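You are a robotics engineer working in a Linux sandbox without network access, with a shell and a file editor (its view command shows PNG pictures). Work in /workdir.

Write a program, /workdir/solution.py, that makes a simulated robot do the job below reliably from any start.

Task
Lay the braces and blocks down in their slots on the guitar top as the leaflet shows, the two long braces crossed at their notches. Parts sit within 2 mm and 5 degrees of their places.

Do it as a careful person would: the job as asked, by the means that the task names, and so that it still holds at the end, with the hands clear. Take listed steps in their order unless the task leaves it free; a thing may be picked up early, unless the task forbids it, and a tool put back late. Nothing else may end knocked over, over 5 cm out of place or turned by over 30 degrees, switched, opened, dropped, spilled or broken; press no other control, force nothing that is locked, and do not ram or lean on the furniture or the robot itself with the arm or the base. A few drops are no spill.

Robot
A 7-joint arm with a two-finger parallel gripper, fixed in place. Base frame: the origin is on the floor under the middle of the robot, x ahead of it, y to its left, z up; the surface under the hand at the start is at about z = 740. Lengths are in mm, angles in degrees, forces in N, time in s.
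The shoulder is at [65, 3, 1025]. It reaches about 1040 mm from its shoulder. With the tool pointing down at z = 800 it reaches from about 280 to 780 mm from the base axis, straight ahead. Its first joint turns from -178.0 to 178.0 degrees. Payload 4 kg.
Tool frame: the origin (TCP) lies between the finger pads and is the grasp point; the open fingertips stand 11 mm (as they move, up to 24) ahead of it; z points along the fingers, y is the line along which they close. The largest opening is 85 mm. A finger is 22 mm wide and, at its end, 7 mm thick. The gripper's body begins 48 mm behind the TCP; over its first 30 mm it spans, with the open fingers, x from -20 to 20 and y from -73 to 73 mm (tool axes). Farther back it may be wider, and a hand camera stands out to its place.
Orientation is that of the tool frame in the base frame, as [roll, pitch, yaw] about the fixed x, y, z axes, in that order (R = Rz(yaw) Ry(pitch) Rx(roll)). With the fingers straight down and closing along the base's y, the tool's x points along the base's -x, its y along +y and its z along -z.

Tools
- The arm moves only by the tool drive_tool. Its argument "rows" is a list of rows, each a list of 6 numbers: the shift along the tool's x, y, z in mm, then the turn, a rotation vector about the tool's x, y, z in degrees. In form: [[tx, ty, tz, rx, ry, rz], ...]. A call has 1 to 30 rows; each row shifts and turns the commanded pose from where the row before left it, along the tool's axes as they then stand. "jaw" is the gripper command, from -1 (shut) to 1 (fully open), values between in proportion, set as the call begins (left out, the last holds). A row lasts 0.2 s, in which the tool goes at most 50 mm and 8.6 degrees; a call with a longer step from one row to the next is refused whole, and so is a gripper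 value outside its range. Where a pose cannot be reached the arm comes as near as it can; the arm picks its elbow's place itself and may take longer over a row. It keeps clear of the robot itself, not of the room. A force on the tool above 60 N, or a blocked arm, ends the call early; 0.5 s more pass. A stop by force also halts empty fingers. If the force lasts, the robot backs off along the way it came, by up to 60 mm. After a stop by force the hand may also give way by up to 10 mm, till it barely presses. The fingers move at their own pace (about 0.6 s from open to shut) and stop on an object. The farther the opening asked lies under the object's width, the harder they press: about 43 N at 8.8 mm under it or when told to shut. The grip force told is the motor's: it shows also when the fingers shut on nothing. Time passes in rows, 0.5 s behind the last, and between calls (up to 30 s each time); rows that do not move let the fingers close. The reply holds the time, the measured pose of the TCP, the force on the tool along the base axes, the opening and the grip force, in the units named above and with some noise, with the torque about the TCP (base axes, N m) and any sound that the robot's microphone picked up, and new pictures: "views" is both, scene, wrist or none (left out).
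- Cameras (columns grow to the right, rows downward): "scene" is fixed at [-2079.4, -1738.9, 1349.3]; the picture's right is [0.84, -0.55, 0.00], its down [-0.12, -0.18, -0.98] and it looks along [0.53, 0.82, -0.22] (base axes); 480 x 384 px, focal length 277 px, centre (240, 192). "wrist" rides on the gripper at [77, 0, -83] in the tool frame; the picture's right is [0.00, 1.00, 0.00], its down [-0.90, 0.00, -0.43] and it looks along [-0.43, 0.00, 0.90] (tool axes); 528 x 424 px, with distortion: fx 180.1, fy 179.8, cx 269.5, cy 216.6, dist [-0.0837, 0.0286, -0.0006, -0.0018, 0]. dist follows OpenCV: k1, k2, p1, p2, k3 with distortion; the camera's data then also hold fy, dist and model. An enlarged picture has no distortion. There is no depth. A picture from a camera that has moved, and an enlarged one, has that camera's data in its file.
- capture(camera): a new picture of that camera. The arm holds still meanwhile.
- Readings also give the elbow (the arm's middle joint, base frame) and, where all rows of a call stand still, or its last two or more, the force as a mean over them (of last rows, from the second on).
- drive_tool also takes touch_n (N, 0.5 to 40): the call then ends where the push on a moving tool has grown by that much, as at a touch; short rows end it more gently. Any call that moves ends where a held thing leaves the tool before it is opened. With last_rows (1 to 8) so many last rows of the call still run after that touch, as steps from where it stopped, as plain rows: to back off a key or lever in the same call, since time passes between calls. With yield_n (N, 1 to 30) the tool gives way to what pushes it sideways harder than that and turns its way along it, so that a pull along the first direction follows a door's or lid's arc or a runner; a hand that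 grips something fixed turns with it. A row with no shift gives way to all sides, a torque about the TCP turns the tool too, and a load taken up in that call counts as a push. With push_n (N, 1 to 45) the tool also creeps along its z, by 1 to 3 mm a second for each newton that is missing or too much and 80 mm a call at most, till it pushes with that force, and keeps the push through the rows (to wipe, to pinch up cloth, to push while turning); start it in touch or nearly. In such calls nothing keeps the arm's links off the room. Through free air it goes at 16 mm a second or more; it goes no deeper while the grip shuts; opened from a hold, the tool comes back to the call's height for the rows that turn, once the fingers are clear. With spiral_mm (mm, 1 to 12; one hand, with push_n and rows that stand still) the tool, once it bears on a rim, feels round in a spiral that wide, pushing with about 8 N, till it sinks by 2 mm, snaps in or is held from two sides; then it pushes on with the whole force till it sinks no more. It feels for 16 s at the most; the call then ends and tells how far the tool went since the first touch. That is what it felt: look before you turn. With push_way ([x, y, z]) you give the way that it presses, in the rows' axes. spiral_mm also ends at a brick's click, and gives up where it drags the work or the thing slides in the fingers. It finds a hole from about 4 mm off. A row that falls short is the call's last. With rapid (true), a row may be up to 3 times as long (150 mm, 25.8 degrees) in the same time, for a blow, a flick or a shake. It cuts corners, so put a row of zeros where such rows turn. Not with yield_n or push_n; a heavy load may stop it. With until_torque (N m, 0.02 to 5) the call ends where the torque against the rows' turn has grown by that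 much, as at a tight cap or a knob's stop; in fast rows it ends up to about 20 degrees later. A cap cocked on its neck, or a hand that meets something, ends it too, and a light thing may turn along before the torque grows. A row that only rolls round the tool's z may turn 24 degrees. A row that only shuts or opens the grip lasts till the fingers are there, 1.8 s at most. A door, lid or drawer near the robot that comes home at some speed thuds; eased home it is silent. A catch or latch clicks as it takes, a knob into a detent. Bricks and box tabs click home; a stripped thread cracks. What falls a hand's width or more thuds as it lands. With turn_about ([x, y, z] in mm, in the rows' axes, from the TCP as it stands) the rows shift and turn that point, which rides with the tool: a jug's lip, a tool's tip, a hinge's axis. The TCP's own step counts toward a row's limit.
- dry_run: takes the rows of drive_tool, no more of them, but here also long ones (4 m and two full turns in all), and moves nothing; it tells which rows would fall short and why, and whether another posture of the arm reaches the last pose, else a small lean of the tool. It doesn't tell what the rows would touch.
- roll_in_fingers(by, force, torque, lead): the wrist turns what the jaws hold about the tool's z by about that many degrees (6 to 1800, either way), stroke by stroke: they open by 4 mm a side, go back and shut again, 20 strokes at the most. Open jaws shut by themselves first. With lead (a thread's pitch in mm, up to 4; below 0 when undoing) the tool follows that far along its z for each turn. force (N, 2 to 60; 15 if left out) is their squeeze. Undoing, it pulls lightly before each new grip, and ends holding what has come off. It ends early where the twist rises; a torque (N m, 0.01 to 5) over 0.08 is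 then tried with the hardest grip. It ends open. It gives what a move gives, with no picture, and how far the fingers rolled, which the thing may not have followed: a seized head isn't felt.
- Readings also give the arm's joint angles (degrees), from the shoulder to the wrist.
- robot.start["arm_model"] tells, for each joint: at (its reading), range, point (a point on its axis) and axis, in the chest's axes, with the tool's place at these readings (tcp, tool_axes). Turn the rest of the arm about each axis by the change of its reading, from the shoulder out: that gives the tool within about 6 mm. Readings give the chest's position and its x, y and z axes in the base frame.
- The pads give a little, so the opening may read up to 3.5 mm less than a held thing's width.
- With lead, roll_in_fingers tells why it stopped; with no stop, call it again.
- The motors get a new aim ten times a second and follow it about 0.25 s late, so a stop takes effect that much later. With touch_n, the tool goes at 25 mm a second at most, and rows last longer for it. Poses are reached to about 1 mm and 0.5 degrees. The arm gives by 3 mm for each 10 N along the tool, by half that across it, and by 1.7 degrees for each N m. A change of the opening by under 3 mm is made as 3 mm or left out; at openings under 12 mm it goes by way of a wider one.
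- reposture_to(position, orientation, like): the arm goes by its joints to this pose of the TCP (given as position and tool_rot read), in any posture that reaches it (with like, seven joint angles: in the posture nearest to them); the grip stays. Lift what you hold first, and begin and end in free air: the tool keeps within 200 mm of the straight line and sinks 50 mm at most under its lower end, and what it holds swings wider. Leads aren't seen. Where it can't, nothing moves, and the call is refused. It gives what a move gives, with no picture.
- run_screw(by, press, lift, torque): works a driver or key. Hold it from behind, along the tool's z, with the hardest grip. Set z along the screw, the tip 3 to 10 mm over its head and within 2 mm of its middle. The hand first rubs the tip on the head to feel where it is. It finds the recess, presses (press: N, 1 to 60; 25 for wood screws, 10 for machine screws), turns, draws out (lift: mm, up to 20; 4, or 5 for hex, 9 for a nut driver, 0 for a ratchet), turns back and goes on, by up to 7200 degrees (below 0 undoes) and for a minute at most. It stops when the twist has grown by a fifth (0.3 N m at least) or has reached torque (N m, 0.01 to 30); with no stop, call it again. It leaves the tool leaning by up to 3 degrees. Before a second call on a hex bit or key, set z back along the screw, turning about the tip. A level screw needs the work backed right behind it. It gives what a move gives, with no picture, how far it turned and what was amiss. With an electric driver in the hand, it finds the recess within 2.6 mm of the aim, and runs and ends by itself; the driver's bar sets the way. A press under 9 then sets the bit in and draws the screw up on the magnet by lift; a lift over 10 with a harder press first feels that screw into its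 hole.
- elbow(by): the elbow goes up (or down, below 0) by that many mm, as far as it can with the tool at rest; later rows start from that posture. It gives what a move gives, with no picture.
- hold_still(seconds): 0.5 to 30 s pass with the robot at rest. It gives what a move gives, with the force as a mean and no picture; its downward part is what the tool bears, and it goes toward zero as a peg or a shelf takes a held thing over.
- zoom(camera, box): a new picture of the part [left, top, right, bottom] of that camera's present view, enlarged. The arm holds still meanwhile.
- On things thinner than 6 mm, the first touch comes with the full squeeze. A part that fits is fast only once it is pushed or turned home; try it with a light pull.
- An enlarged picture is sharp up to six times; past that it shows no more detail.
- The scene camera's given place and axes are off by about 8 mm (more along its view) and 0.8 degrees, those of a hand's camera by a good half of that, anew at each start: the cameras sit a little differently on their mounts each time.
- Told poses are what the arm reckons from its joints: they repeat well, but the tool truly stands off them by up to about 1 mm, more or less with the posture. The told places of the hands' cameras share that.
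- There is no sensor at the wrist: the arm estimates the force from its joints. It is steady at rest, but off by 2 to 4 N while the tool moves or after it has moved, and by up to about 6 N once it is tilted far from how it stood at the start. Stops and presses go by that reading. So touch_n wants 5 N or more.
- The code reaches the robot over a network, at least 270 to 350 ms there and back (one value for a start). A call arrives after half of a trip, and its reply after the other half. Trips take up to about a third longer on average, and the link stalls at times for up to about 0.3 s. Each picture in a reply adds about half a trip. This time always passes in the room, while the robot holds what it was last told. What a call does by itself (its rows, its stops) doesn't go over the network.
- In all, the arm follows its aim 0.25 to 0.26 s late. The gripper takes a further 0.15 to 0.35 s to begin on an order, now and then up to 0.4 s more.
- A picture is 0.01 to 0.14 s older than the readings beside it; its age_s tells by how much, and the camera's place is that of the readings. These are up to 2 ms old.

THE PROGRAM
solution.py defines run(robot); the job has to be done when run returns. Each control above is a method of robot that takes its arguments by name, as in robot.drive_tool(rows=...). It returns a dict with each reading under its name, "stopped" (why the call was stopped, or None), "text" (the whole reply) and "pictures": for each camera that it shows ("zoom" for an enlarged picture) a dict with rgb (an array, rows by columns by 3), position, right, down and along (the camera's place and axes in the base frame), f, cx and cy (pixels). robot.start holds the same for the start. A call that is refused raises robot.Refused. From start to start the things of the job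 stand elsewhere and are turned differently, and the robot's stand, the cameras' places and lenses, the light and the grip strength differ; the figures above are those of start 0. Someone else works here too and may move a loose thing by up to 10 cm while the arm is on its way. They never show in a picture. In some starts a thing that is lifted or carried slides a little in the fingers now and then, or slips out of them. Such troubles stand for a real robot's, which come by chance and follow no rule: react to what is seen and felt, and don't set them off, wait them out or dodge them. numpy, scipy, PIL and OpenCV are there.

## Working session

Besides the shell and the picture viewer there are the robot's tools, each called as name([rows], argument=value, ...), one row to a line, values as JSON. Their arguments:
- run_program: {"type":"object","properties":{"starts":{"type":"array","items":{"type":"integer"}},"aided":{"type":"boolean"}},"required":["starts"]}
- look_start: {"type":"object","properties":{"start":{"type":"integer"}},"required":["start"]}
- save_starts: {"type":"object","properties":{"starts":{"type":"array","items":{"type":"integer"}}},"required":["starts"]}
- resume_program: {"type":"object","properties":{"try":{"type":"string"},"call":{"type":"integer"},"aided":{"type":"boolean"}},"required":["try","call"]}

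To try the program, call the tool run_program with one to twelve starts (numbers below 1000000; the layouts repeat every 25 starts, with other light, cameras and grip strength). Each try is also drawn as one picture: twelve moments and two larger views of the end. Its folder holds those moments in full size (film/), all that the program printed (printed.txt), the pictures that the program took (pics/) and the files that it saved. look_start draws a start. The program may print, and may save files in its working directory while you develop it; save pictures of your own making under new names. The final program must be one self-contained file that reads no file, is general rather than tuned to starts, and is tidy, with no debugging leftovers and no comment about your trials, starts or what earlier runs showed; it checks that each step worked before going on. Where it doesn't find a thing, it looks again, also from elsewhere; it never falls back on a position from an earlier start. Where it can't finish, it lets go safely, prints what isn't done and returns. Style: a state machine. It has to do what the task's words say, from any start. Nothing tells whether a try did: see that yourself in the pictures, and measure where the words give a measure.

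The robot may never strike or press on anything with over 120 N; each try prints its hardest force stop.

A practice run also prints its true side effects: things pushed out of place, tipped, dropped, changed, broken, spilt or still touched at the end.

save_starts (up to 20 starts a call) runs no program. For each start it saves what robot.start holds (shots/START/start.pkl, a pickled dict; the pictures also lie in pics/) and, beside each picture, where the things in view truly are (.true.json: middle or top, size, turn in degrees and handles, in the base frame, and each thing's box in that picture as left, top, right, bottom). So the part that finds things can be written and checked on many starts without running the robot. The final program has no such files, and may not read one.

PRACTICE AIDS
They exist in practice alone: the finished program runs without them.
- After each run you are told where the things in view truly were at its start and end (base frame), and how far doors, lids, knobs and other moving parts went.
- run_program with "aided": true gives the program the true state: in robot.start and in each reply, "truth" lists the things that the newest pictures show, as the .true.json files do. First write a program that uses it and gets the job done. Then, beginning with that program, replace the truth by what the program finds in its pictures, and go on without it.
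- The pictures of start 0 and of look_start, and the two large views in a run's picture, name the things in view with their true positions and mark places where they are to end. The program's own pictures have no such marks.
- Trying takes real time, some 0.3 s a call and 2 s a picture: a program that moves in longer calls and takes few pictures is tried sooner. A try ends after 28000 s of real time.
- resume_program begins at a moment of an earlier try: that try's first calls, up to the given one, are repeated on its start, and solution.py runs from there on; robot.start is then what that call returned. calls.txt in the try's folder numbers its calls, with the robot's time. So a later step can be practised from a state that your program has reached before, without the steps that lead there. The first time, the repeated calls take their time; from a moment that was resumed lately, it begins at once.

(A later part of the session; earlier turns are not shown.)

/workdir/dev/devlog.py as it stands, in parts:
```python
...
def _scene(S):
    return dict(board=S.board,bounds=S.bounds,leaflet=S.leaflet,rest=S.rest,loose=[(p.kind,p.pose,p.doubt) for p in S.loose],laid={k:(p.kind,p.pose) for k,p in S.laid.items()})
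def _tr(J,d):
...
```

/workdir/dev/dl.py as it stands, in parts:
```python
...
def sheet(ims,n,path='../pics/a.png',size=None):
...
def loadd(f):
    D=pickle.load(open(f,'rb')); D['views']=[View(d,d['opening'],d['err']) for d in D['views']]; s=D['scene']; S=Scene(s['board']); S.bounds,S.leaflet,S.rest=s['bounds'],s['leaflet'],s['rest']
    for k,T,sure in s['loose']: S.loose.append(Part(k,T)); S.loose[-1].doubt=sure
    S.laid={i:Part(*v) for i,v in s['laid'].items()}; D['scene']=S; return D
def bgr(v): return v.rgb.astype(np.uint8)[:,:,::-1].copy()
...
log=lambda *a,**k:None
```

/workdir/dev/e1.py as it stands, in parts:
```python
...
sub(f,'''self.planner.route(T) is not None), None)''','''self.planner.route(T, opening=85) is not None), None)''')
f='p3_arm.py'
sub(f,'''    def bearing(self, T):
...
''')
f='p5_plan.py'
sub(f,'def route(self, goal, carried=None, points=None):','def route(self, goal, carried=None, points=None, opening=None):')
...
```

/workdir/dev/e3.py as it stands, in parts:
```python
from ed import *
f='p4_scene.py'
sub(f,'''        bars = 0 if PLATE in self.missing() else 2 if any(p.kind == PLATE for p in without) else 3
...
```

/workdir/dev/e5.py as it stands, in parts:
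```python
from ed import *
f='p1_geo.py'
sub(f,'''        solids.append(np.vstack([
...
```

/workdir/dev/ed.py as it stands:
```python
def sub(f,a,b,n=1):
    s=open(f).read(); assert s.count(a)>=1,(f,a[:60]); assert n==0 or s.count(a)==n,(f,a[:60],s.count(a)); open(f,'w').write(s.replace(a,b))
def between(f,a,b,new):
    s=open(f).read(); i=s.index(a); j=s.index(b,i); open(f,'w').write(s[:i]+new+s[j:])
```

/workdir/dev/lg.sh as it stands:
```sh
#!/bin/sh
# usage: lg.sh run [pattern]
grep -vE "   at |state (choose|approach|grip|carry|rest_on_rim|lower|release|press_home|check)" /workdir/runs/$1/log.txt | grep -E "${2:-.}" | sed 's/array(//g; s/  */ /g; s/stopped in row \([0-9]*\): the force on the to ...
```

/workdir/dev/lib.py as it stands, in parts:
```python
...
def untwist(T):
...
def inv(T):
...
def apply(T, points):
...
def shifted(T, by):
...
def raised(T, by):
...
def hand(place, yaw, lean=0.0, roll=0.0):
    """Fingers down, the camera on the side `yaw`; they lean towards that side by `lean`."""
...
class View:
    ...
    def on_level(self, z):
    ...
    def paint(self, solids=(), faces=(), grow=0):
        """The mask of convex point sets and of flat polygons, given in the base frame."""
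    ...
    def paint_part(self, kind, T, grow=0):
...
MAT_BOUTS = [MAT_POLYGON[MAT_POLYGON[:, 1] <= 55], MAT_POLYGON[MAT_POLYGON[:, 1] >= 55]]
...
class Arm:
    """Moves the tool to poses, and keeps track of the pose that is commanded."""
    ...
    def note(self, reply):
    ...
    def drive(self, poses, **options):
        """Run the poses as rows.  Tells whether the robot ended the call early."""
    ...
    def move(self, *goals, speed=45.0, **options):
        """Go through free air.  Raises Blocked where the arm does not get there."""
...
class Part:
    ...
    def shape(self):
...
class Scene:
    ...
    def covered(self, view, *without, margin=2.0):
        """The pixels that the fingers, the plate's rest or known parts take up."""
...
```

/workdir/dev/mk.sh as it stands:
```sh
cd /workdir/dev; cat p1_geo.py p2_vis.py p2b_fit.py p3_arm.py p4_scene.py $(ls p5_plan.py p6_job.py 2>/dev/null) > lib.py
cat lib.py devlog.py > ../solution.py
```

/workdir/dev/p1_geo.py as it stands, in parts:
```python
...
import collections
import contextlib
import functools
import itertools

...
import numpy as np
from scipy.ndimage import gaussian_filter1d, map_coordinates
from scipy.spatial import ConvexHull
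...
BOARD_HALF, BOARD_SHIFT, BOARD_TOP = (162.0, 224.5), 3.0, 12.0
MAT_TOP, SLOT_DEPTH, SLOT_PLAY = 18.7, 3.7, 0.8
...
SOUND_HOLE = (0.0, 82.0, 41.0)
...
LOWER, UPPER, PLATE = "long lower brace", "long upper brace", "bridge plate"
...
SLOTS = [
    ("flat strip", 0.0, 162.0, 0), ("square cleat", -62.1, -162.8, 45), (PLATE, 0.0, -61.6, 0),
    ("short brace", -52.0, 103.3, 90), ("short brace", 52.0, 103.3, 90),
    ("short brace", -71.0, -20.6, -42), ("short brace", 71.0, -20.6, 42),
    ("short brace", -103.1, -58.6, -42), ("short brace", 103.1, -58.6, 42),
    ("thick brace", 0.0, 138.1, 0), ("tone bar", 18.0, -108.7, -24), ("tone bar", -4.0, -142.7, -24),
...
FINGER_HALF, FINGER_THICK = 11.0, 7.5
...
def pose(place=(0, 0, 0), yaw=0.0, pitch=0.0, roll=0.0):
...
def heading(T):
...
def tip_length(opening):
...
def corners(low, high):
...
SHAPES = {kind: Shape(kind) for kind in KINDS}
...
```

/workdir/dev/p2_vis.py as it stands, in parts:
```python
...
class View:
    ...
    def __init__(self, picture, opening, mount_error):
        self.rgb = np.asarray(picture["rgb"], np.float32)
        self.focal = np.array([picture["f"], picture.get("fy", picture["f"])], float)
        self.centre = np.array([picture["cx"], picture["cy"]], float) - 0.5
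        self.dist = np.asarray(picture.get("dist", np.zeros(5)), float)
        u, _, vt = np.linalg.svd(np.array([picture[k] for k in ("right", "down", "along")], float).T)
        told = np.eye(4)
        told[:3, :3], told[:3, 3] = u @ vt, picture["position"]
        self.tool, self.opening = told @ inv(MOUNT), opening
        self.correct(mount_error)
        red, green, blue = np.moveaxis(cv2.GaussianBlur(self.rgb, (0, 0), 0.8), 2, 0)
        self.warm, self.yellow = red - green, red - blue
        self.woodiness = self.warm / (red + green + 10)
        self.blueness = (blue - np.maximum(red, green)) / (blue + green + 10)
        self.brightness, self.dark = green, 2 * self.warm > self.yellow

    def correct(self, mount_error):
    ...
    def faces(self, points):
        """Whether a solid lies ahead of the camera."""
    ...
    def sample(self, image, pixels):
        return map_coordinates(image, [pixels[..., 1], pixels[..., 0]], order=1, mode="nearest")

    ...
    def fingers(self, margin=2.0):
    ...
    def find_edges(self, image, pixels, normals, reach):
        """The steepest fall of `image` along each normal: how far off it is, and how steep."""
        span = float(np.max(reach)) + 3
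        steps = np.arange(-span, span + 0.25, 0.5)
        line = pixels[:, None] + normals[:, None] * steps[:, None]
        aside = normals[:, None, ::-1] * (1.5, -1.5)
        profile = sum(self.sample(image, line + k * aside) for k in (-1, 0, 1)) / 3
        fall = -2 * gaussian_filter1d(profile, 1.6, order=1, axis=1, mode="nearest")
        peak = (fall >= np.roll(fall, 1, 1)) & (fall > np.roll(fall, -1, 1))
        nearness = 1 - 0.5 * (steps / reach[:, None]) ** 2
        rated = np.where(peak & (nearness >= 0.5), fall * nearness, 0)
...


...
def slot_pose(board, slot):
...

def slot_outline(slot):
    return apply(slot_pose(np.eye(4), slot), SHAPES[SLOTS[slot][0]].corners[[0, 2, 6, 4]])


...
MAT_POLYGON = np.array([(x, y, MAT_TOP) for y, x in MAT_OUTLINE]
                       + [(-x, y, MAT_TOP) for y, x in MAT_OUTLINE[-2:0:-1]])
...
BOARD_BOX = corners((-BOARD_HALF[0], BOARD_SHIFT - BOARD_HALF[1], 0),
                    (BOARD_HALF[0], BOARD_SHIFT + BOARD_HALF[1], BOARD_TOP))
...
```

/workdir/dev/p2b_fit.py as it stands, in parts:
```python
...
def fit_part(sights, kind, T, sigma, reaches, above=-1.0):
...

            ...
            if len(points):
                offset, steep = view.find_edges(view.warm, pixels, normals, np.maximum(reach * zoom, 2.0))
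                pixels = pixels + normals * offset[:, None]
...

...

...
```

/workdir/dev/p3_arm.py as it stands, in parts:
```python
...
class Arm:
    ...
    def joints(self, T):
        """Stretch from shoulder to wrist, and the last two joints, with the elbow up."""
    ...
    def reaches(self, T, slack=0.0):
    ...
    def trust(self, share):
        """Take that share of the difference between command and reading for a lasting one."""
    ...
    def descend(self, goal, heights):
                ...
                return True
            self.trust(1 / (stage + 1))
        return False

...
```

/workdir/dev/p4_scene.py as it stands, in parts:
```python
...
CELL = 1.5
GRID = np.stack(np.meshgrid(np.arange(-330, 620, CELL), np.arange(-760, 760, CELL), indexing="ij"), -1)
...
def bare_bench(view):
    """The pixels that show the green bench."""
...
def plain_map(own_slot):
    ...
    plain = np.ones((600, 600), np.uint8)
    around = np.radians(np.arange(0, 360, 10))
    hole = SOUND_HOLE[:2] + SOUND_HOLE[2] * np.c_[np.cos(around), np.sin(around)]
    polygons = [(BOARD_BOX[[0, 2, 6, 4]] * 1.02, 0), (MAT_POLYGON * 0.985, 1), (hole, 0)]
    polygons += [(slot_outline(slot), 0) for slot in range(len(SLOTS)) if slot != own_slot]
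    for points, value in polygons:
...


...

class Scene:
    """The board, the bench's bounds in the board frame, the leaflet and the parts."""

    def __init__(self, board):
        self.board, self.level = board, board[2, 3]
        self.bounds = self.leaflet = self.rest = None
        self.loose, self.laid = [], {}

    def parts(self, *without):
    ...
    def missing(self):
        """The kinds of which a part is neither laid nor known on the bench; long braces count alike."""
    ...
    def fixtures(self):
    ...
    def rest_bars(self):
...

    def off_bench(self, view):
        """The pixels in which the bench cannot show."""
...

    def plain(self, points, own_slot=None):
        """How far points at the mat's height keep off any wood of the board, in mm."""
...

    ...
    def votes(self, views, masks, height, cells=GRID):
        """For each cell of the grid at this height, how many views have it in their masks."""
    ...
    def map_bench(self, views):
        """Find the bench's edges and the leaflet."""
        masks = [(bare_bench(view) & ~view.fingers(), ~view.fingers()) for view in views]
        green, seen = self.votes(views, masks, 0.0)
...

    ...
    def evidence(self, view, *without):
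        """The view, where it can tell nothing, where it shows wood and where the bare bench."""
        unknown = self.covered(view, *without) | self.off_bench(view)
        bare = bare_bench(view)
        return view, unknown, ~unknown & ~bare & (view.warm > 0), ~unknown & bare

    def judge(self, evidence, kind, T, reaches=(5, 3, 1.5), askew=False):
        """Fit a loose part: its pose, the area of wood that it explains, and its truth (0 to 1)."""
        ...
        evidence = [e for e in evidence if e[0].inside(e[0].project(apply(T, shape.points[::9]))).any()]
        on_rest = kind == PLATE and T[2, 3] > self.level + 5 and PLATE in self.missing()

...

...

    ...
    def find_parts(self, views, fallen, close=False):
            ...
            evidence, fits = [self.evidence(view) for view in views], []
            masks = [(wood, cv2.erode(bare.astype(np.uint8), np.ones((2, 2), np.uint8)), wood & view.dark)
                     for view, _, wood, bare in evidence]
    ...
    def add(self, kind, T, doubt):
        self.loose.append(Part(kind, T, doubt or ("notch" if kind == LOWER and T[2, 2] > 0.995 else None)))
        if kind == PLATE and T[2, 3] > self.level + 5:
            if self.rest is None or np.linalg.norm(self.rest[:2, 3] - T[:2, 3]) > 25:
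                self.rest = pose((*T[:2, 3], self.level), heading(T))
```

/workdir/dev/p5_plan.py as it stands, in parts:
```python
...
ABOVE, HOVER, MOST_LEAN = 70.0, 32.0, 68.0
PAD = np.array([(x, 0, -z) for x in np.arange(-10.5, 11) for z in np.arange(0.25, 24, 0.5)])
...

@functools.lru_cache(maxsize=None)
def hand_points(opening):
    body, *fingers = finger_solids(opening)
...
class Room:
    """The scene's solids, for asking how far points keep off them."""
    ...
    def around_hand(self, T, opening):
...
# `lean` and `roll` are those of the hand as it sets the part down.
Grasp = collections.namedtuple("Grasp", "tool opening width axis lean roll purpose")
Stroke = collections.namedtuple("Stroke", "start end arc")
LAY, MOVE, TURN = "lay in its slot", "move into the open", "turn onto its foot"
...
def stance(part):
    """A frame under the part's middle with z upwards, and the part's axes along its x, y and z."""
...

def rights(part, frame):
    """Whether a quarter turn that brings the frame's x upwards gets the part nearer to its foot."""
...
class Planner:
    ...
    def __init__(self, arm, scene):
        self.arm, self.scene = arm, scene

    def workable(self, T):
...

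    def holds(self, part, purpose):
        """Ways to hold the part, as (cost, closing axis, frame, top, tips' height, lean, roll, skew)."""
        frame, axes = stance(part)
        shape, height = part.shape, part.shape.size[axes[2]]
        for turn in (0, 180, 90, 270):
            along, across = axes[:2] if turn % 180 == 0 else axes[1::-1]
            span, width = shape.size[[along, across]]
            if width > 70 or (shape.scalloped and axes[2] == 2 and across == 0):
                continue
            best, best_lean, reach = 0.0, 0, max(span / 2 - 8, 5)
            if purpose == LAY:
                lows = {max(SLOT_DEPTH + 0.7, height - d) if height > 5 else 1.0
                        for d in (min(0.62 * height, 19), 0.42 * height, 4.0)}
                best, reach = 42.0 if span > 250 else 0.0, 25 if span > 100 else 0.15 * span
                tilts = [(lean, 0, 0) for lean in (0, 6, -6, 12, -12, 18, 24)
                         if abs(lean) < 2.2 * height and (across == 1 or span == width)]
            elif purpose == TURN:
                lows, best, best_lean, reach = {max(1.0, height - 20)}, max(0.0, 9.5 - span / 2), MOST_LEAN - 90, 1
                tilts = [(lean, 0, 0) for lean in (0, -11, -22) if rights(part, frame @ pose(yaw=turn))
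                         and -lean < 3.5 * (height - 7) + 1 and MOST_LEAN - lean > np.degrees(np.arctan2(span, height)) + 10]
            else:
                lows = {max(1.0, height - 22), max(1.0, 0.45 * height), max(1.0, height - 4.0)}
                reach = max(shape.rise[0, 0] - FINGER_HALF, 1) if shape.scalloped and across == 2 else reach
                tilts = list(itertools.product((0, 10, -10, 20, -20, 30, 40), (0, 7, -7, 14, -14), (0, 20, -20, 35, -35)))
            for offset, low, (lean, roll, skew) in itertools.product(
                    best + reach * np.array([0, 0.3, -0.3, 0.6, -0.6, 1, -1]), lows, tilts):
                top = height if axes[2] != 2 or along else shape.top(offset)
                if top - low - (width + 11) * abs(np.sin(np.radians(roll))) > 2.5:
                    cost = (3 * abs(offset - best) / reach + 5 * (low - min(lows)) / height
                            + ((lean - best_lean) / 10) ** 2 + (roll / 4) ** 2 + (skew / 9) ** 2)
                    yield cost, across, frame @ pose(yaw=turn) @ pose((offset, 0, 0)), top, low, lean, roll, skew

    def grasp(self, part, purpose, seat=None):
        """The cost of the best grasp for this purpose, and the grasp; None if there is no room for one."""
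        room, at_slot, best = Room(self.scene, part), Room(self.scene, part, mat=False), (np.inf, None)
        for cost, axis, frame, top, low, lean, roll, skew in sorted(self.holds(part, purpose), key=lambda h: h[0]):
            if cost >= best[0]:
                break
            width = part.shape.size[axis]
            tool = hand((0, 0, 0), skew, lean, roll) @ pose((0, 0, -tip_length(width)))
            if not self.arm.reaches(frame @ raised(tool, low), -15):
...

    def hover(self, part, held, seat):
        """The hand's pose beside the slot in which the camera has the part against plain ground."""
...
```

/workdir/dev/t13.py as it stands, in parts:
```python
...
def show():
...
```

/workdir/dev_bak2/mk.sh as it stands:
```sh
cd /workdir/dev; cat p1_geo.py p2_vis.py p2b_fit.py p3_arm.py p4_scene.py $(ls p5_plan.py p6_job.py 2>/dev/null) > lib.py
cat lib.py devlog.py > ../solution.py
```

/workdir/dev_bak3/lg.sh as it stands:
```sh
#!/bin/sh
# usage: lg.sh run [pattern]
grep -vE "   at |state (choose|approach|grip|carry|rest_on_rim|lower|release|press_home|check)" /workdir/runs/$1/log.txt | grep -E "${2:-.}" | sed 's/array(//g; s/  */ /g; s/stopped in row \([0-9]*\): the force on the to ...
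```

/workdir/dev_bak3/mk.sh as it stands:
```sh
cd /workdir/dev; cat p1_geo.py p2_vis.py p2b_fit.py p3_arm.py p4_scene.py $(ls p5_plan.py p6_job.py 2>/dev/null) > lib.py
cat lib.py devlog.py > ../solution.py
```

```bash
cd /workdir/dev; ./lg.sh 026_start2 . 110 | grep -A24 -m1 'SLOT 13'; python3 - <<'EOF'
from dl import *
ims=[]
for n in (57,60,61):
    D=loadd(f'../runs/026_start2/d{n:03d}.pkl'); v=D['views'][0]; S=D['scene']; ims.append(bgr(v))
    for t in D['truth']:
        if 'long' in t['name']: print(n,t['name'],apply(inv(S.board),t['centre']).round(1),t['yaw'],t.get('tilt'))
sheet(ims,3)
EOF
```

```text
 588.0 SLOT 13 long upper brace cost 1.9 [21, 9, 1, 0, 0] lay [-0. -0. 0.] 
 593.8 look [-0.42 0.07 0.08] 1.0 #58
 600.9 down [-0.44 -0.07 -0.11 0. 0.3 -0.49] None 
 602.7 grip 8.7 32.8 [-0.3, 0.3, 0.1] 
 602.7 inhand [-1.07 0.23 -0.18] 0.94 8.7 #59 truth [ 1.4 0.3 -0.8] 0 tilt 0
 612.3 inhand [0.21 0.05 0.11] 1.0 8.7 #60 truth [-0.4 -0.2 -0.1] 0 tilt 0
 612.3 reg [-0.18 -0.23 -0. -0. -0. 0.04] 100 1.0 
 618.1 touch [ 1.36 -0.4 -3.86 -0.1 -0.3 0.23] [-2.0, -0.7, -0.1] 
 620.4 touch [ 0.77 -0.54 0.24 -0.1 0.6 0.23] [-1.4, -0.4, -1.7] 
 623.7 touch [ 0.28 0.7 -2.9 0. -0.4 -0.17] [-1.3, 0.7, -1.1] 
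 627.1 touch [ 0.11 -0.11 -2.6 0. 0. -0.07] [-1.6, 1.2, -1.1] 
 630.4 touch [ 0.13 -0.35 -3. 0. 0. -0.07] [-0.3, 0.6, -1.4] 
 633.7 touch [-0.87 0.52 -3.2 0. 0. -0.07] [-1.4, -0.5, -0.5] 
 636.9 touch [ 0.79 -0.28 -2.5 0. 0.1 -0.07] [-0.8, 0.4, 1.1] 
 640.2 touch [-0.31 -0.04 -2.8 -0.1 -0. 0.22] [0.2, 0.9, 0.9] 
 643.5 touch [ 0.53 -0.14 -2.5 0. 0.1 -0.35] [0.5, 1.0, 0.0] 
 643.5 state lift_off 
 645.9 inhand [-0.71 -0.09 -0. ] 1.0 8.7 #61 truth [ 0.6 -0. -2. ] 0 tilt 2
 645.9 reg [ 0.01 -0.06 -0. -0. -0. 0.03] 107 0.99 
 652.2 touch [ 1.05 0.15 0.29 0.3 0.4 -0.18] [-1.3, -0.5, 1.0] 
 655.3 touch [ 0.34 -0.27 -3.8 -0.1 -1. 0.52] [-0.2, -0.5, -0.6] 
 658.5 touch [-0.1 -0.03 -3.5 0.1 0.4 -0.38] [-0.8, -0.8, 1.1] 
 661.8 touch [-0.03 -0.05 -2.6 -0.1 -0. 0.22] [-0.5, -1.3, -1.3] 
 665.0 touch [-0.1 -0.55 -3.3 -0.1 0.5 -0.28] [-0.7, -0.8, -0.8] 
 668.2 touch [ 0.28 -0.08 -3. -0. -0.2 0.12] [-0.9, 0.0, -1.3] 
57 long lower brace [ 9.6 -7.9 23.8] -48.0 0
57 long upper brace [   7.9 -257.9    8.8] -2.0 0
60 long lower brace [ 9.6 -7.9 23.8] -48.0 0
60 long upper brace [ -7.4 -32.9  55.8] -132.0 0
61 long lower brace [ 8.6 -9.9 22.8] -48.0 65
61 long upper brace [ -7.4 -31.9  56.8] -132.0 2
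```

View /workdir/pics/a.png

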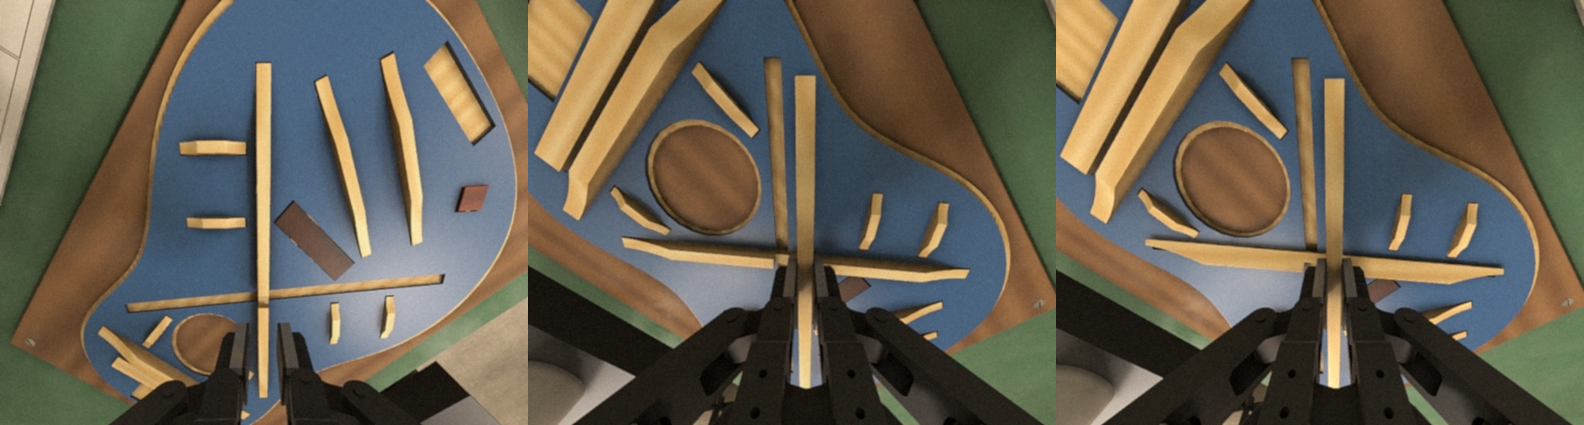

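```bash
cd /workdir/dev; grep -n "" ../runs/026_start5/calls.txt | sed -n '20,24p'; cat lib.py > ../solution.py; cat >> ../solution.py <<'EOF'

def run(robot):
    arm = Arm.__new__(Arm); arm.robot = robot; arm.biases = []; arm.shoulder = np.array([60.1,0.1,1024.9]); arm.note(robot.start); arm.command = arm.tool
    T = hand((400, 300, 880), 10)
    arm.move(T); arm.command = T0 = arm.tool
    def series(name, steps, **o):
        out = []
        for st in steps:
            arm.drive([shifted(arm.command, np.array(st[0]) * (i + 1)) for i in range(st[1])], **o)
            out.append(untwist(inv(arm.command) @ arm.tool))
        out = np.array(out)
        print(name, 'sd', out.std(0).round(2), '\n  x', out[:, 0].round(1).tolist(), '\n  y', out[:, 1].round(1).tolist())
    series('zero', [((0, 0, 0), 1)] * 8)
    series('0.3', [((0, 0, -0.3), 1)] * 14)
    series('1x1', [((0, 0, 1), 1)] * 14)
    series('2x4', [((0, 0, -2), 4), ((0, 0, 2), 4)] * 7)
    series('2x4 touch', [((0, 0, -2), 4), ((0, 0, 2), 4)] * 7, touch_n=9)
    series('side', [((0.3, 0, 0), 1)] * 14)
    series('zero', [((0, 0, 0), 2)] * 6)
    series('5x4', [((0, 0, -5), 4), ((0, 0, 5), 4)] * 7)
EOF
```

```text
20:20 47.8 s drive_tool
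21:21 48.2 s zoom
22:22 50.2 s drive_tool
23:23 50.5 s zoom
24:24 53.2 s drive_tool
```

resume_program(try="026_start5", call=14)

```text
start 5: the program ran to its end; ended at 167 s after 99 calls; force stops 0; side effects: none; picture: runs/027_start5/film.png
truly, at the start (base frame, mm): long lower brace middle [295.0, 556.0, 748.0], turned -144.0 degrees; long upper brace middle [615.0, 86.0, 748.0], turned 39.0 degrees; thick brace middle [231.0, 563.0, 749.0], turned 47.0 degrees; tone bar middle [681.0, -71.0, 747.0], turned 155.0 degrees; tone bar middle [857.0, 253.0, 747.0], turned 92.0 degrees; short brace middle [476.0, 23.0, 745.0], turned 60.0 degrees; short brace middle [671.0, 219.0, 745.0], turned 35.0 degrees; neck block middle [856.0, 27.0, 760.0], turned -19.0 degrees; tail block middle [781.0, 17.0, 760.0], turned 133.0 degrees; square cleat middle [682.0, 17.0, 743.0], turned 27.0 degrees; bracing leaflet middle [637.0, 501.0, 873.0], turned -41.0 degrees
truly, at the end (base frame, mm): long lower brace middle [295.0, 556.0, 748.0], turned -144.0 degrees; long upper brace middle [615.0, 86.0, 748.0], turned 39.0 degrees; thick brace middle [231.0, 563.0, 749.0], turned 47.0 degrees; short brace middle [476.0, 23.0, 745.0], turned 60.0 degrees; short brace middle [96.0, 553.0, 745.0], turned 17.0 degrees; short brace middle [170.0, 560.0, 745.0], turned 57.0 degrees; short brace middle [228.0, 685.0, 745.0], turned 14.0 degrees; flat strip middle [149.0, 669.0, 744.0], turned -131.0 degrees; neck block middle [856.0, 27.0, 760.0], turned -19.0 degrees; tail block middle [781.0, 17.0, 760.0], turned 133.0 degrees; bracing leaflet middle [637.0, 501.0, 873.0], turned -41.0 degrees
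zero sd [0.   0.   0.03 0.   0.   0.  ] 
  x [-0.1, -0.1, -0.1, -0.1, -0.1, -0.1, -0.1, -0.1] 
  y [-0.0, -0.0, -0.0, -0.0, -0.0, -0.0, -0.0, -0.0]
0.3 sd [0.11 0.14 0.32 0.   0.   0.  ] 
  x [-0.1, -0.1, 0.0, 0.1, 0.0, -0.1, -0.1, -0.1, -0.1, 0.1, 0.2, 0.1, -0.1, -0.1] 
  y [-0.0, -0.0, 0.3, 0.3, 0.3, 0.2, 0.2, 0.2, 0.2, 0.0, 0.0, 0.0, 0.4, 0.3]
1x1 sd [0.14 0.11 0.32 0.   0.03 0.  ] 
  x [-0.1, 0.0, 0.2, 0.0, 0.3, 0.2, 0.1, 0.1, 0.2, -0.1, 0.0, 0.0, -0.2, -0.0] 
  y [0.1, 0.0, -0.1, -0.2, 0.1, -0.2, -0.2, 0.0, -0.1, 0.1, 0.0, -0.1, -0.1, 0.2]
2x4 sd [0.19 0.19 0.33 0.   0.05 0.  ] 
  x [-0.3, -0.2, 0.2, -0.1, -0.2, -0.2, 0.0, 0.2, 0.0, -0.1, -0.4, 0.0, 0.0, -0.2] 
  y [0.2, -0.0, -0.2, -0.3, 0.2, -0.2, -0.2, 0.3, -0.1, -0.2, 0.0, 0.0, 0.0, 0.1]
2x4 touch sd [0.23 0.18 0.22 0.   0.05 0.  ] 
  x [-0.4, -0.4, -0.1, 0.0, -0.3, -0.1, -0.3, 0.0, 0.3, 0.3, 0.1, 0.2, 0.1, 0.2] 
  y [-0.1, 0.4, 0.1, -0.2, 0.1, 0.1, 0.0, 0.3, 0.2, 0.2, 0.2, 0.1, 0.5, 0.2]
side sd [0.33 0.3  0.13 0.   0.03 0.  ] 
  x [-0.1, -0.4, 0.4, 0.1, -0.2, -0.5, -0.1, -0.0, -0.2, -0.6, 0.6, 0.2, -0.1, -0.3] 
  y [0.2, 0.1, 0.6, 0.5, 0.5, 0.4, 1.1, 0.8, 0.7, 0.7, 1.1, 1.0, 0.9, 0.9]
zero sd [0.05 0.01 0.   0.   0.   0.  ] 
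  x [-0.3, -0.3, -0.4, -0.4, -0.4, -0.4] 
  y [0.9, 0.9, 0.9, 0.9, 0.9, 0.9]
5x4 sd [0.3  0.27 0.37 0.   0.05 0.  ] 
  x [0.5, -0.1, -0.1, -0.3, 0.3, -0.3, 0.5, -0.2, -0.3, 0.2, -0.4, -0.2, -0.3, 0.0] 
  y [0.6, 0.6, 0.9, 0.7, 1.1, 1.0, 1.1, 1.0, 1.4, 1.2, 1.5, 1.3, 1.4, 1.0]
```

```bash
cd /workdir/dev; sh mk.sh; cat > t41.py <<'EOF'
from dl import *
ims=[]
for r in ['026_start5','026_start6','026_start7','026_start8','026_start9','026_start10','025_start3','025_start14']:
    f=sorted(glob.glob(f'../runs/{r}/d*.pkl'))[-1]; D=loadd(f); S=D['scene']; o={k:[] for k in 'BLD'}
    for v in D['views']:
        cov=S.covered(v); at=apply(inv(S.board),v.on_level(S.level+12)); board=((np.abs(at[:,0])<155)&(np.abs(at[:,1]-3)<218)).reshape(cov.shape)
        board&=~v.paint([apply(S.board,np.vstack([b*(1.04,1.03,1),b*(1.04,1.03,.6)])) for b in MAT_BOUTS])&~cov
        ms={'B':board,'L':np.zeros_like(cov),'D':np.zeros_like(cov)}
        for p in S.laid.values():
            m=v.paint_part(p.kind,raised(p.pose,2))&v.paint_part(p.kind,p.pose)&~S.covered(v,p)
            ms['D' if p.shape.dark else 'L']|=cv2.erode(m.astype(np.uint8),np.ones((4,4)))>0
        R,G,B=np.moveaxis(cv2.GaussianBlur(v.rgb,(0,0),.8),2,0)
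        for k in ms: o[k].append(np.c_[v.woodiness[ms[k]],(v.warm/np.maximum(v.yellow,1))[ms[k]],v.brightness[ms[k]]])
    print(r[4:], *[f"{k} w{np.percentile(np.vstack(o[k])[:,0],[3,50,97]).round(2)} h{np.percentile(np.vstack(o[k])[:,1],[3,50,97]).round(2)} g{np.percentile(np.vstack(o[k])[:,2],[3,50,97]).astype(int)}" for k in 'LBD'])
    if len(ims)<6:
        v=D['views'][1]; ims+=[bgr(v),cv2.applyColorMap(np.clip(v.woodiness*800,0,255).astype(np.uint8),cv2.COLORMAP_JET),cv2.applyColorMap(np.clip((v.warm/np.maximum(v.yellow,1)-.2)*350,0,255).astype(np.uint8)*(v.yellow>5),cv2.COLORMAP_JET)]
sheet(ims,3,size=(440,353))
EOF
python3 t41.py
```

```text
start5 L w[0.04 0.08 0.11] h[0.23 0.33 0.38] g[ 61 171 222] B w[0.11 0.13 0.15] h[0.45 0.49 0.52] g[ 60  93 123] D w[0.08 0.2  0.27] h[0.56 0.67 0.74] g[ 27  61 101]
start6 L w[0.1  0.12 0.14] h[0.41 0.43 0.47] g[ 61 154 189] B w[0.16 0.18 0.19] h[0.54 0.57 0.59] g[ 55  81 109] D w[0.12 0.23 0.31] h[0.66 0.73 0.79] g[24 55 88]
start7 L w[0.04 0.08 0.11] h[0.26 0.36 0.42] g[ 73 185 229] B w[0.12 0.14 0.15] h[0.48 0.53 0.56] g[ 66  99 132] D w[0.08 0.2  0.27] h[0.63 0.72 0.85] g[ 31  65 103]
start8 L w[0.06 0.08 0.1 ] h[0.32 0.35 0.38] g[ 61 152 184] B w[0.12 0.13 0.14] h[0.48 0.51 0.54] g[ 56  79 100] D w[0.07 0.19 0.26] h[0.62 0.71 0.83] g[25 54 85]
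start9 L w[0.07 0.12 0.15] h[0.33 0.45 0.5 ] g[ 63 182 220] B w[0.16 0.18 0.19] h[0.55 0.58 0.61] g[ 66  98 125] D w[0.13 0.24 0.31] h[0.67 0.74 0.82] g[ 30  67 104]
start10 L w[0.   0.06 0.09] h[0.   0.3  0.37] g[ 74 206 254] B w[0.1  0.12 0.14] h[0.46 0.49 0.52] g[ 71 116 152] D w[0.07 0.18 0.25] h[0.59 0.7  0.79] g[ 38  78 111]
start3 L w[0.05 0.09 0.13] h[0.27 0.36 0.41] g[ 55 158 198] B w[0.13 0.15 0.17] h[0.48 0.51 0.55] g[ 53  84 108] D w[0.11 0.22 0.29] h[0.59 0.68 0.73] g[24 53 86]
start14 L w[0.03 0.08 0.11] h[0.24 0.38 0.44] g[ 68 190 231] B w[0.12 0.15 0.16] h[0.52 0.55 0.58] g[ 73 103 139] D w[0.1  0.2  0.27] h[0.68 0.75 0.88] g[ 35  74 117]
```

View /workdir/pics/a.png

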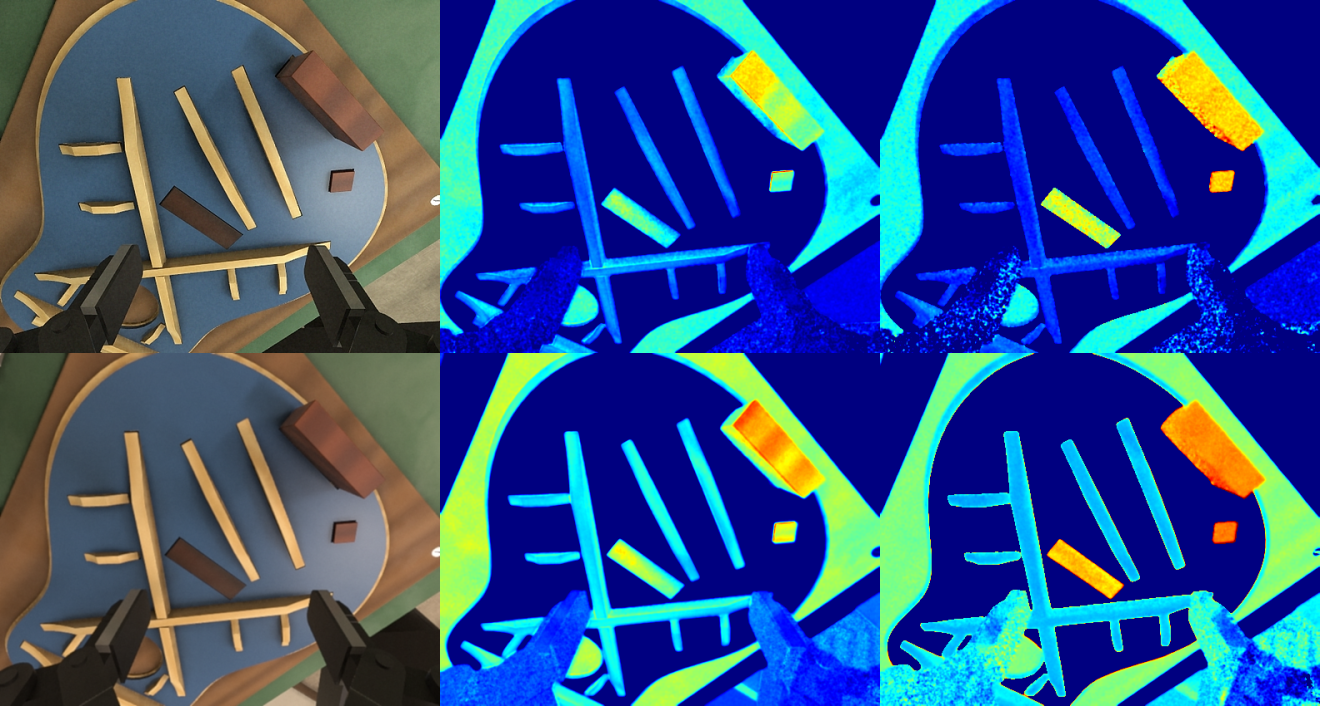

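```bash
cd /workdir/dev; cat > e2.py <<'EOF'
from ed import *
sub('p1_geo.py','import contextlib\n','import contextlib\nimport copy\n')
sub('p1_geo.py','from scipy.ndimage import gaussian_filter1d, map_coordinates','from scipy import ndimage')
f='p2_vis.py'
sub(f,'return map_coordinates(','return ndimage.map_coordinates(')
sub(f,'-2 * gaussian_filter1d(','-2 * ndimage.gaussian_filter1d(')
sub(f,'''        self.brightness, self.dark = green, 2 * self.warm > self.yellow
''','''        self.brightness, self.hue = green, self.warm / np.maximum(self.yellow, 1)
        self.contrast = self.warm

    def showing(self, mask):
        """This view, with the mask for what stands out in it."""
        view = copy.copy(self)
        view.contrast = cv2.GaussianBlur(40 * mask.astype(np.float32), (0, 0), 0.8)
        return view
''')
sub('p2b_fit.py','view.find_edges(view.warm,','view.find_edges(view.contrast,')
f='p4_scene.py'
sub(f,'''        self.bounds = self.leaflet = self.rest = None
''','''        self.bounds = self.leaflet = self.rest = self.hue = None
''')
sub(f,'''    """The board, the bench's bounds in the board frame, the leaflet and the parts."""''','''    """The board and its hue, the bench's bounds in the board frame, the leaflet and the parts."""''')
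sub(f,'''    around = np.radians(np.arange(0, 360, 10))
    hole = SOUND_HOLE[:2] + SOUND_HOLE[2] * np.c_[np.cos(around), np.sin(around)]
    polygons = [(BOARD_BOX[[0, 2, 6, 4]] * 1.02, 0), (MAT_POLYGON * 0.985, 1), (hole, 0)]
''','''    polygons = [(BOARD_BOX[[0, 2, 6, 4]] * 1.02, 0), (MAT_POLYGON * 0.985, 1), (sound_hole(0, MAT_TOP), 0)]
''')
sub(f,'''@functools.lru_cache(maxsize=None)
def plain_map''','''def sound_hole(wider, height):
    x, y, radius = SOUND_HOLE
    return np.array([apply(pose((x, y, height), angle), (radius + wider, 0, 0)) for angle in range(0, 360, 10)])


@functools.lru_cache(maxsize=None)
def plain_map''')
between(f,'    def off_bench(self','    def plain(self','''    def off_bench(self, view, solids):
        """The pixels that show these solids, or what lies beyond the bench."""
        mask = view.paint([solid for solid in solids if view.faces(solid)], grow=2)
        at = apply(inv(self.board), view.on_level(self.level))[:, :2]
        return mask | ~((at > self.bounds[0] + 3) & (at < self.bounds[1] - 3)).all(1).reshape(mask.shape)

    def on_board(self, points):
        return (np.abs(apply(inv(self.board), points)[..., :2] - (0, BOARD_SHIFT)) < np.array(BOARD_HALF) - 3).all(-1).any()

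    def pale(self, view):
        """The pixels in which the light wood of the guitar top may show."""
        def flat(polygons, grow=0):
            return view.paint(faces=[apply(self.board, polygon) for polygon in polygons], grow=grow)

        low = BOARD_TOP / MAT_TOP
        edge = flat([MAT_POLYGON * (1.025, 1.018, height) for height in (low, 1)], 2)
        edge &= ~flat([MAT_POLYGON * (0.985, 0.99, 1)])
        hole = flat([sound_hole(1.5, MAT_TOP)], 1) & ~(flat([sound_hole(-6, BOARD_TOP)]) & flat([sound_hole(-6, MAT_TOP)]))
        return edge | hole | flat([slot_outline(slot, SLOT_PLAY, SLOT_DEPTH) for slot in range(len(SLOTS))], 1)

''')
sub('p2_vis.py','''def slot_outline(slot):
    return apply(slot_pose(np.eye(4), slot), SHAPES[SLOTS[slot][0]].corners[[0, 2, 6, 4]])
''','''def slot_outline(slot, wider=0.0, height=0.0):
    foot = SHAPES[SLOTS[slot][0]].corners[[0, 2, 6, 4]]
    return apply(slot_pose(np.eye(4), slot), foot + wider * np.sign(foot) + (0, 0, height))
''')
sub(f,'''        """Find the bench's edges and the leaflet."""
''','''        """Find the board's hue, the bench's edges and the leaflet."""
        self.hue = np.median(np.concatenate([
            view.hue[view.paint(self.fixtures()[:1]) & ~view.paint(self.fixtures()[1:3], grow=4) & ~view.fingers()]
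            for view in views]))
''')
sub(f,'''self.covered(view, *without) | self.off_bench(view)
        bare = bare_bench(view)
        return view, unknown, ~unknown & ~bare & (view.warm > 0), ~unknown & bare
''','''self.covered(view, *without) | self.off_bench(view, self.fixtures())
        bare = bare_bench(view)
        return view, unknown, ~unknown & ~bare & (view.warm > 0), ~unknown & bare

    def evidence_by_hue(self, view, dark, *without):
        """The like for a dark or a light part that may lie anywhere, also on the template."""
        tinted = view.hue > self.hue + 0.07 if dark else view.hue < self.hue - 0.06
        tinted = ndimage.binary_opening(tinted & (view.yellow > 0.08 * view.brightness + 3) & ~bare_bench(view), np.ones((3, 3)))
        hidden = self.covered(view, *without) | self.off_bench(view, self.fixtures()[3:] + self.rest_bars())
        unknown = hidden if dark else hidden | self.pale(view)
        return view.showing(tinted), unknown, tinted & ~unknown, ~ndimage.binary_dilation(tinted) & ~hidden

    def rested(self, kind, T):
        """Whether a part at T is the bridge plate on its rest."""
        return kind == PLATE and T[2, 3] > self.level + 5 and T[2, 2] > 0.995 and not self.on_board(T[:3, 3])
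''')
sub(f,'on_rest = kind == PLATE and T[2, 3] > self.level + 5 and PLATE in self.missing()','on_rest = self.rested(kind, T) and PLATE in self.missing()')
sub(f,'wood & view.dark)','wood & (view.hue > self.hue))')
sub(f,'''        if kind == PLATE and T[2, 3] > self.level + 5:
            if self.rest is None or np.linalg.norm(self.rest[:2, 3] - T[:2, 3]) > 25:
                self.rest = pose((*T[:2, 3], self.level), heading(T))
''','''        if self.rested(kind, T) and (self.rest is None or np.linalg.norm(self.rest[:2, 3] - T[:2, 3]) > 25):
            self.rest = pose((*T[:2, 3], self.level), heading(T))

    # -------------------------------------------------------------- parts that have gone astray
    def hull(self, evidence, heights, cells, least):
        """The points, and their labels, of lumps that `least` views show as wood and none as bare."""
        masks = [(wood, bare) for _, _, wood, bare in evidence]
        counts = np.array([self.votes([e[0] for e in evidence], masks, height, cells) for height in heights])
        solid = (counts[:, 0] >= least) & (counts[:, 1] == 0)
        layer, row, col = np.nonzero(solid)
        labels = ndimage.label(solid, np.ones((3, 3, 3)))[0][solid]
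        return np.c_[cells[row, col], np.asarray(heights)[layer]], labels

    def traces(self, views):
        """Where these views show wood of a missing part's colour: that colour and a place, the plainest first."""
        found = []
        for dark in {SHAPES[kind].dark for kind in self.missing()}:
            points, labels = self.hull([self.evidence_by_hue(view, dark) for view in views], range(3, 46, 6), GRID, 3)
            found += [(size, dark, apply(self.board, points[labels == label].mean(0)))
                      for label, size in enumerate(np.bincount(labels)) if size > 12]
        return [(dark, place) for _, dark, place in sorted(found, key=lambda trace: -trace[0])]

    def find_stray(self, views, dark, place, guesses):
        """Add the missing part that lies, in whatever pose, at this place.  Tells whether there is one."""
        kinds = [kind for kind in self.missing() if SHAPES[kind].dark == dark]
        evidence = [self.evidence_by_hue(view, dark) for view in views]
        reach = max((0.75 * SHAPES[kind].length + 25 for kind in kinds), default=0)
        low, high = np.clip((apply(inv(self.board), place)[:2] - GRID[0, 0] + [[-reach], [reach]]) / CELL, 0, None).astype(int)
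        points, labels = self.hull(evidence, np.arange(1, 90, 2.0), GRID[low[0]:high[0] + 1, low[1]:high[1] + 1], 2)
        sizes = np.bincount(labels, minlength=1)
        if sizes.max() > 30:
            points = apply(self.board, points[sizes[labels] > 0.15 * sizes.max()])
            guesses = guesses + [(kind, T) for kind in kinds for T in poses_in_lump(SHAPES[kind], points)]
        fits = [(kind, *self.judge(evidence, kind, T, (9, 6, 4), askew=True)) for kind, T in guesses if kind in kinds]
        fits = [(kind, *self.judge(evidence, kind, T, (4, 3, 2, 1.5), askew=True))
                for kind, T, _, _ in sorted(fits, key=lambda fit: -fit[2])[:4]]
        log('   strays', sizes.max(), [(k[:5], round(a), round(t, 2)) for k, _, a, t in fits])
        fits = [fit for fit in fits if fit[3] > 0.7 and fit[2] > 0.4 * SHAPES[fit[0]].length * SHAPES[fit[0]].width]
        if fits:
            self.add(*max(fits, key=lambda fit: fit[2])[:2], None)
        return bool(fits)
''')
sub(f,'''class Scene:''','''def poses_in_lump(shape, points):
    """Rough poses of a part that fills about the space of these points."""
    middle = points.mean(0)
    if shape.length > 3 * max(shape.width, shape.height):
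        axis = np.linalg.eigh(np.cov(points.T))[1][:, -1]
        middle = middle + axis * np.percentile((points - middle) @ axis, [2, 98]).mean()
        yaw, pitch = np.degrees([np.arctan2(axis[1], axis[0]), -np.arcsin(axis[2])])
        angles = [(yaw, pitch, roll) for roll in range(0, 360 if shape.scalloped else 180, 45)]
    else:
        angles = [(yaw, *tilt) for yaw in range(0, 180, 30) for tilt in ((0, 0), (0, 45), (0, 90), (0, 135), (90, 0))]
    return [pose(middle, *turn) @ pose((0, 0, -shape.height / 2)) for turn in angles]


class Scene:''')

f='p5_plan.py'
between(f,'    def holds(self','    def hover(self','''    def holds(self, part, purpose):
        """Ways to hold the part, as (cost, frame, width, top, tips' height, lean, roll, skew)."""
        frame, axes = stance(part)
        frame = pose((*part.middle[:2], part.solid()[:, 2].min()), heading(frame))
        shape, height = part.shape, part.shape.size[axes[2]]
        for turn in (0, 180, 90, 270):
            along, across = axes[:2] if turn % 180 == 0 else axes[1::-1]
            span, width = shape.size[[along, across]]
            if width > 70 or (shape.scalloped and axes[2] == 2 and across == 0):
                continue
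            best, best_lean, reach, side = 0.0, 0, max(span / 2 - 8, 5), frame @ pose(yaw=turn)
            if purpose == LAY:
                lows = {max(SLOT_DEPTH + 0.7, height - d) if height > 5 else 1.0
                        for d in (min(0.62 * height, 19), 0.42 * height, 4.0)}
                best, reach = 42.0 if span > 250 else 0.0, 25 if span > 100 else 0.15 * span
                tilts = [(lean, 0, 0) for lean in (0, 6, -6, 12, -12, 18, 24)
                         if abs(lean) < 2.2 * height and (across == 1 or span == width)]
            elif purpose == TURN:
                lows, best, best_lean, reach = {max(1.0, height - 20)}, max(0.0, 9.5 - span / 2), MOST_LEAN - 90, 1
                tilts = [(lean, 0, 0) for lean in (0, -11, -22) if rights(part, side)
                         and -lean < 3.5 * (height - 7) + 1 and MOST_LEAN - lean > np.degrees(np.arctan2(span, height)) + 10]
            else:
                reach = max(shape.rise[0, 0] - FINGER_HALF, 1) if shape.scalloped and across == 2 else reach
                tilts = list(itertools.product((0, 10, -10, 20, -20, 30, 40), (0, 7, -7, 14, -14), (0, 20, -20, 35, -35)))
            for offset in best + reach * np.array([0, 0.3, -0.3, 0.6, -0.6, 1, -1]):
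                at, top = side @ pose((offset, 0, 0)), height if axes[2] != 2 or along else shape.top(offset)
                if purpose == MOVE:
                    at, width, top = cross_section(part, at)
                    over_mat = self.scene.level + MAT_TOP + 1.0 - at[2, 3]
                    lows = {max(1.0, low) for low in (top - 22, 0.45 * top, top - 4, over_mat) if low < top - 1.5}
                for low, (lean, roll, skew) in itertools.product(lows, tilts):
                    overlap = top - low - (width + 11) * abs(np.sin(np.radians(roll)))
                    if overlap > (1.5 if purpose == MOVE and not roll else 2.5):
                        cost = (3 * abs(offset - best) / reach + 5 * (low - min(lows)) / height + 12 * max(0, 2.5 - overlap)
                                + ((lean - best_lean) / 10) ** 2 + (roll / 4) ** 2 + (skew / 9) ** 2)
                        yield cost, at, width, top, low, lean, roll, skew

    def grasp(self, part, purpose, seat=None):
        """The cost of the best grasp for this purpose, and the grasp; None if there is no room for one."""
        room, at_slot, best = Room(self.scene, part), Room(self.scene, part, mat=False), (np.inf, None)
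        for cost, frame, width, top, low, lean, roll, skew in sorted(self.holds(part, purpose), key=lambda h: h[0]):
            if cost >= best[0]:
                break
            tool = hand((0, 0, 0), skew, lean, roll) @ pose((0, 0, -tip_length(width)))
            if not self.arm.reaches(frame @ raised(tool, low), -15):
                continue
            span = width / np.cos(np.radians(skew)) + 2 * FINGER_HALF * abs(np.tan(np.radians(skew)))
            for play in (6.0, 3.5, 2.0):
                opening = max(span + 2 * play, 12.0)
                lowest = min(apply(tool, hand_points(round(o)))[:, 2].min() for o in (width, min(opening, 85)))
                T = raised(tool, low - lowest)
                pad = apply(T, PAD + (0, 0, tip_length(width)))
                T = frame @ shifted(T, -np.r_[pad[pad[:, 2] < top].mean(0)[:2], 0])
                fits = opening <= 85 and apply(T, hand_points(round(width)))[:, 2].min() > self.scene.level + 0.5
                gap = room.around_hand(T, opening) if fits and self.workable(T) else -1
                total = cost + 2.5 * max(0, 4 - gap) + (6 - play) + (self.arm.joints(T)[2] / 110) ** 2
                total += 8 * sum(np.linalg.norm((T - other)[:3] * (30, 0, 30, 1)) < 8 for other in self.failed)
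                if gap > 0.7 and total < best[0]:
                    laying = self.laying(part, inv(T) @ part.pose, seat, width, at_slot) if purpose == LAY else (0,)
                    if laying is not None and total + laying[0] < best[0]:
                        best = total + laying[0], Grasp(T, opening, width, MOST_LEAN if purpose == TURN else lean, roll / 2, purpose)
        return best

''')
sub(f,'"tool opening width axis lean roll purpose"','"tool opening width lean roll purpose"')
sub(f,'''        self.arm, self.scene = arm, scene
''','''        self.arm, self.scene, self.failed = arm, scene, []
''')
sub(f,'''def rights(part''','''def cross_section(part, frame):
    """The frame moved under the part's cross-section there, its width, and the height of its lower shoulder."""
    _, y, z = min((points[np.abs(points[:, 0]) < max(5.0, np.abs(points[:, 0]).min() + 2)].T
                   for points in [apply(inv(frame) @ part.pose, part.shape.points)]), key=len)
    middle = (y.min() + y.max()) / 2
    top = min(z[y <= middle].max(), z[y >= middle].max())
    return frame @ pose((0, middle, z.min())), np.ptp(y), top - z.min()


def rights(part''')
sub(f,'''    _, y, z = min((points[np.abs(points[:, 0]) < max(5.0, np.abs(points[:, 0]).min() + 2)].T
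                   for points in [apply(inv(frame) @ part.pose, part.shape.points)]), key=len)
''','''    points = apply(inv(frame) @ part.pose, part.shape.points)
    _, y, z = points[np.abs(points[:, 0]) < np.abs(points[:, 0]).min() + 5].T
''')
sub('p3_arm.py','self.trust(1 / (stage + 1))','self.trust(max(1 / (stage + 1), 0.4))')
sub('dl.py',"S.bounds,S.leaflet,S.rest=s['bounds'],s['leaflet'],s['rest']","S.bounds,S.leaflet,S.rest=s['bounds'],s['leaflet'],s['rest']; S.hue=s.get('hue')")
sub('devlog.py',"rest=S.rest,","rest=S.rest,hue=S.hue,")
EOF
python3 e2.py; sed -n '/^class Room/,/^    def clearance/p' p5_plan.py | head -3; grep -n "grasp.axis\|view.dark\|\.dark" p6_job.py
```

```text
class Room:
    """The scene's solids, for asking how far points keep off them."""

182:            telling = mask & ~hidden & (part.shape.dark | ~scene.wooden(view))
183:            wrong += (telling & ((view.blueness > 0.02) | (part.shape.dark & ~view.dark))).sum()
350:        self.held, self.sightings = squared(inv(arm.tool) @ part.pose, part.shape, grasp.axis), 0
353:        self.held = self.held @ pose(yaw=90 * (grasp.axis == 0))
```

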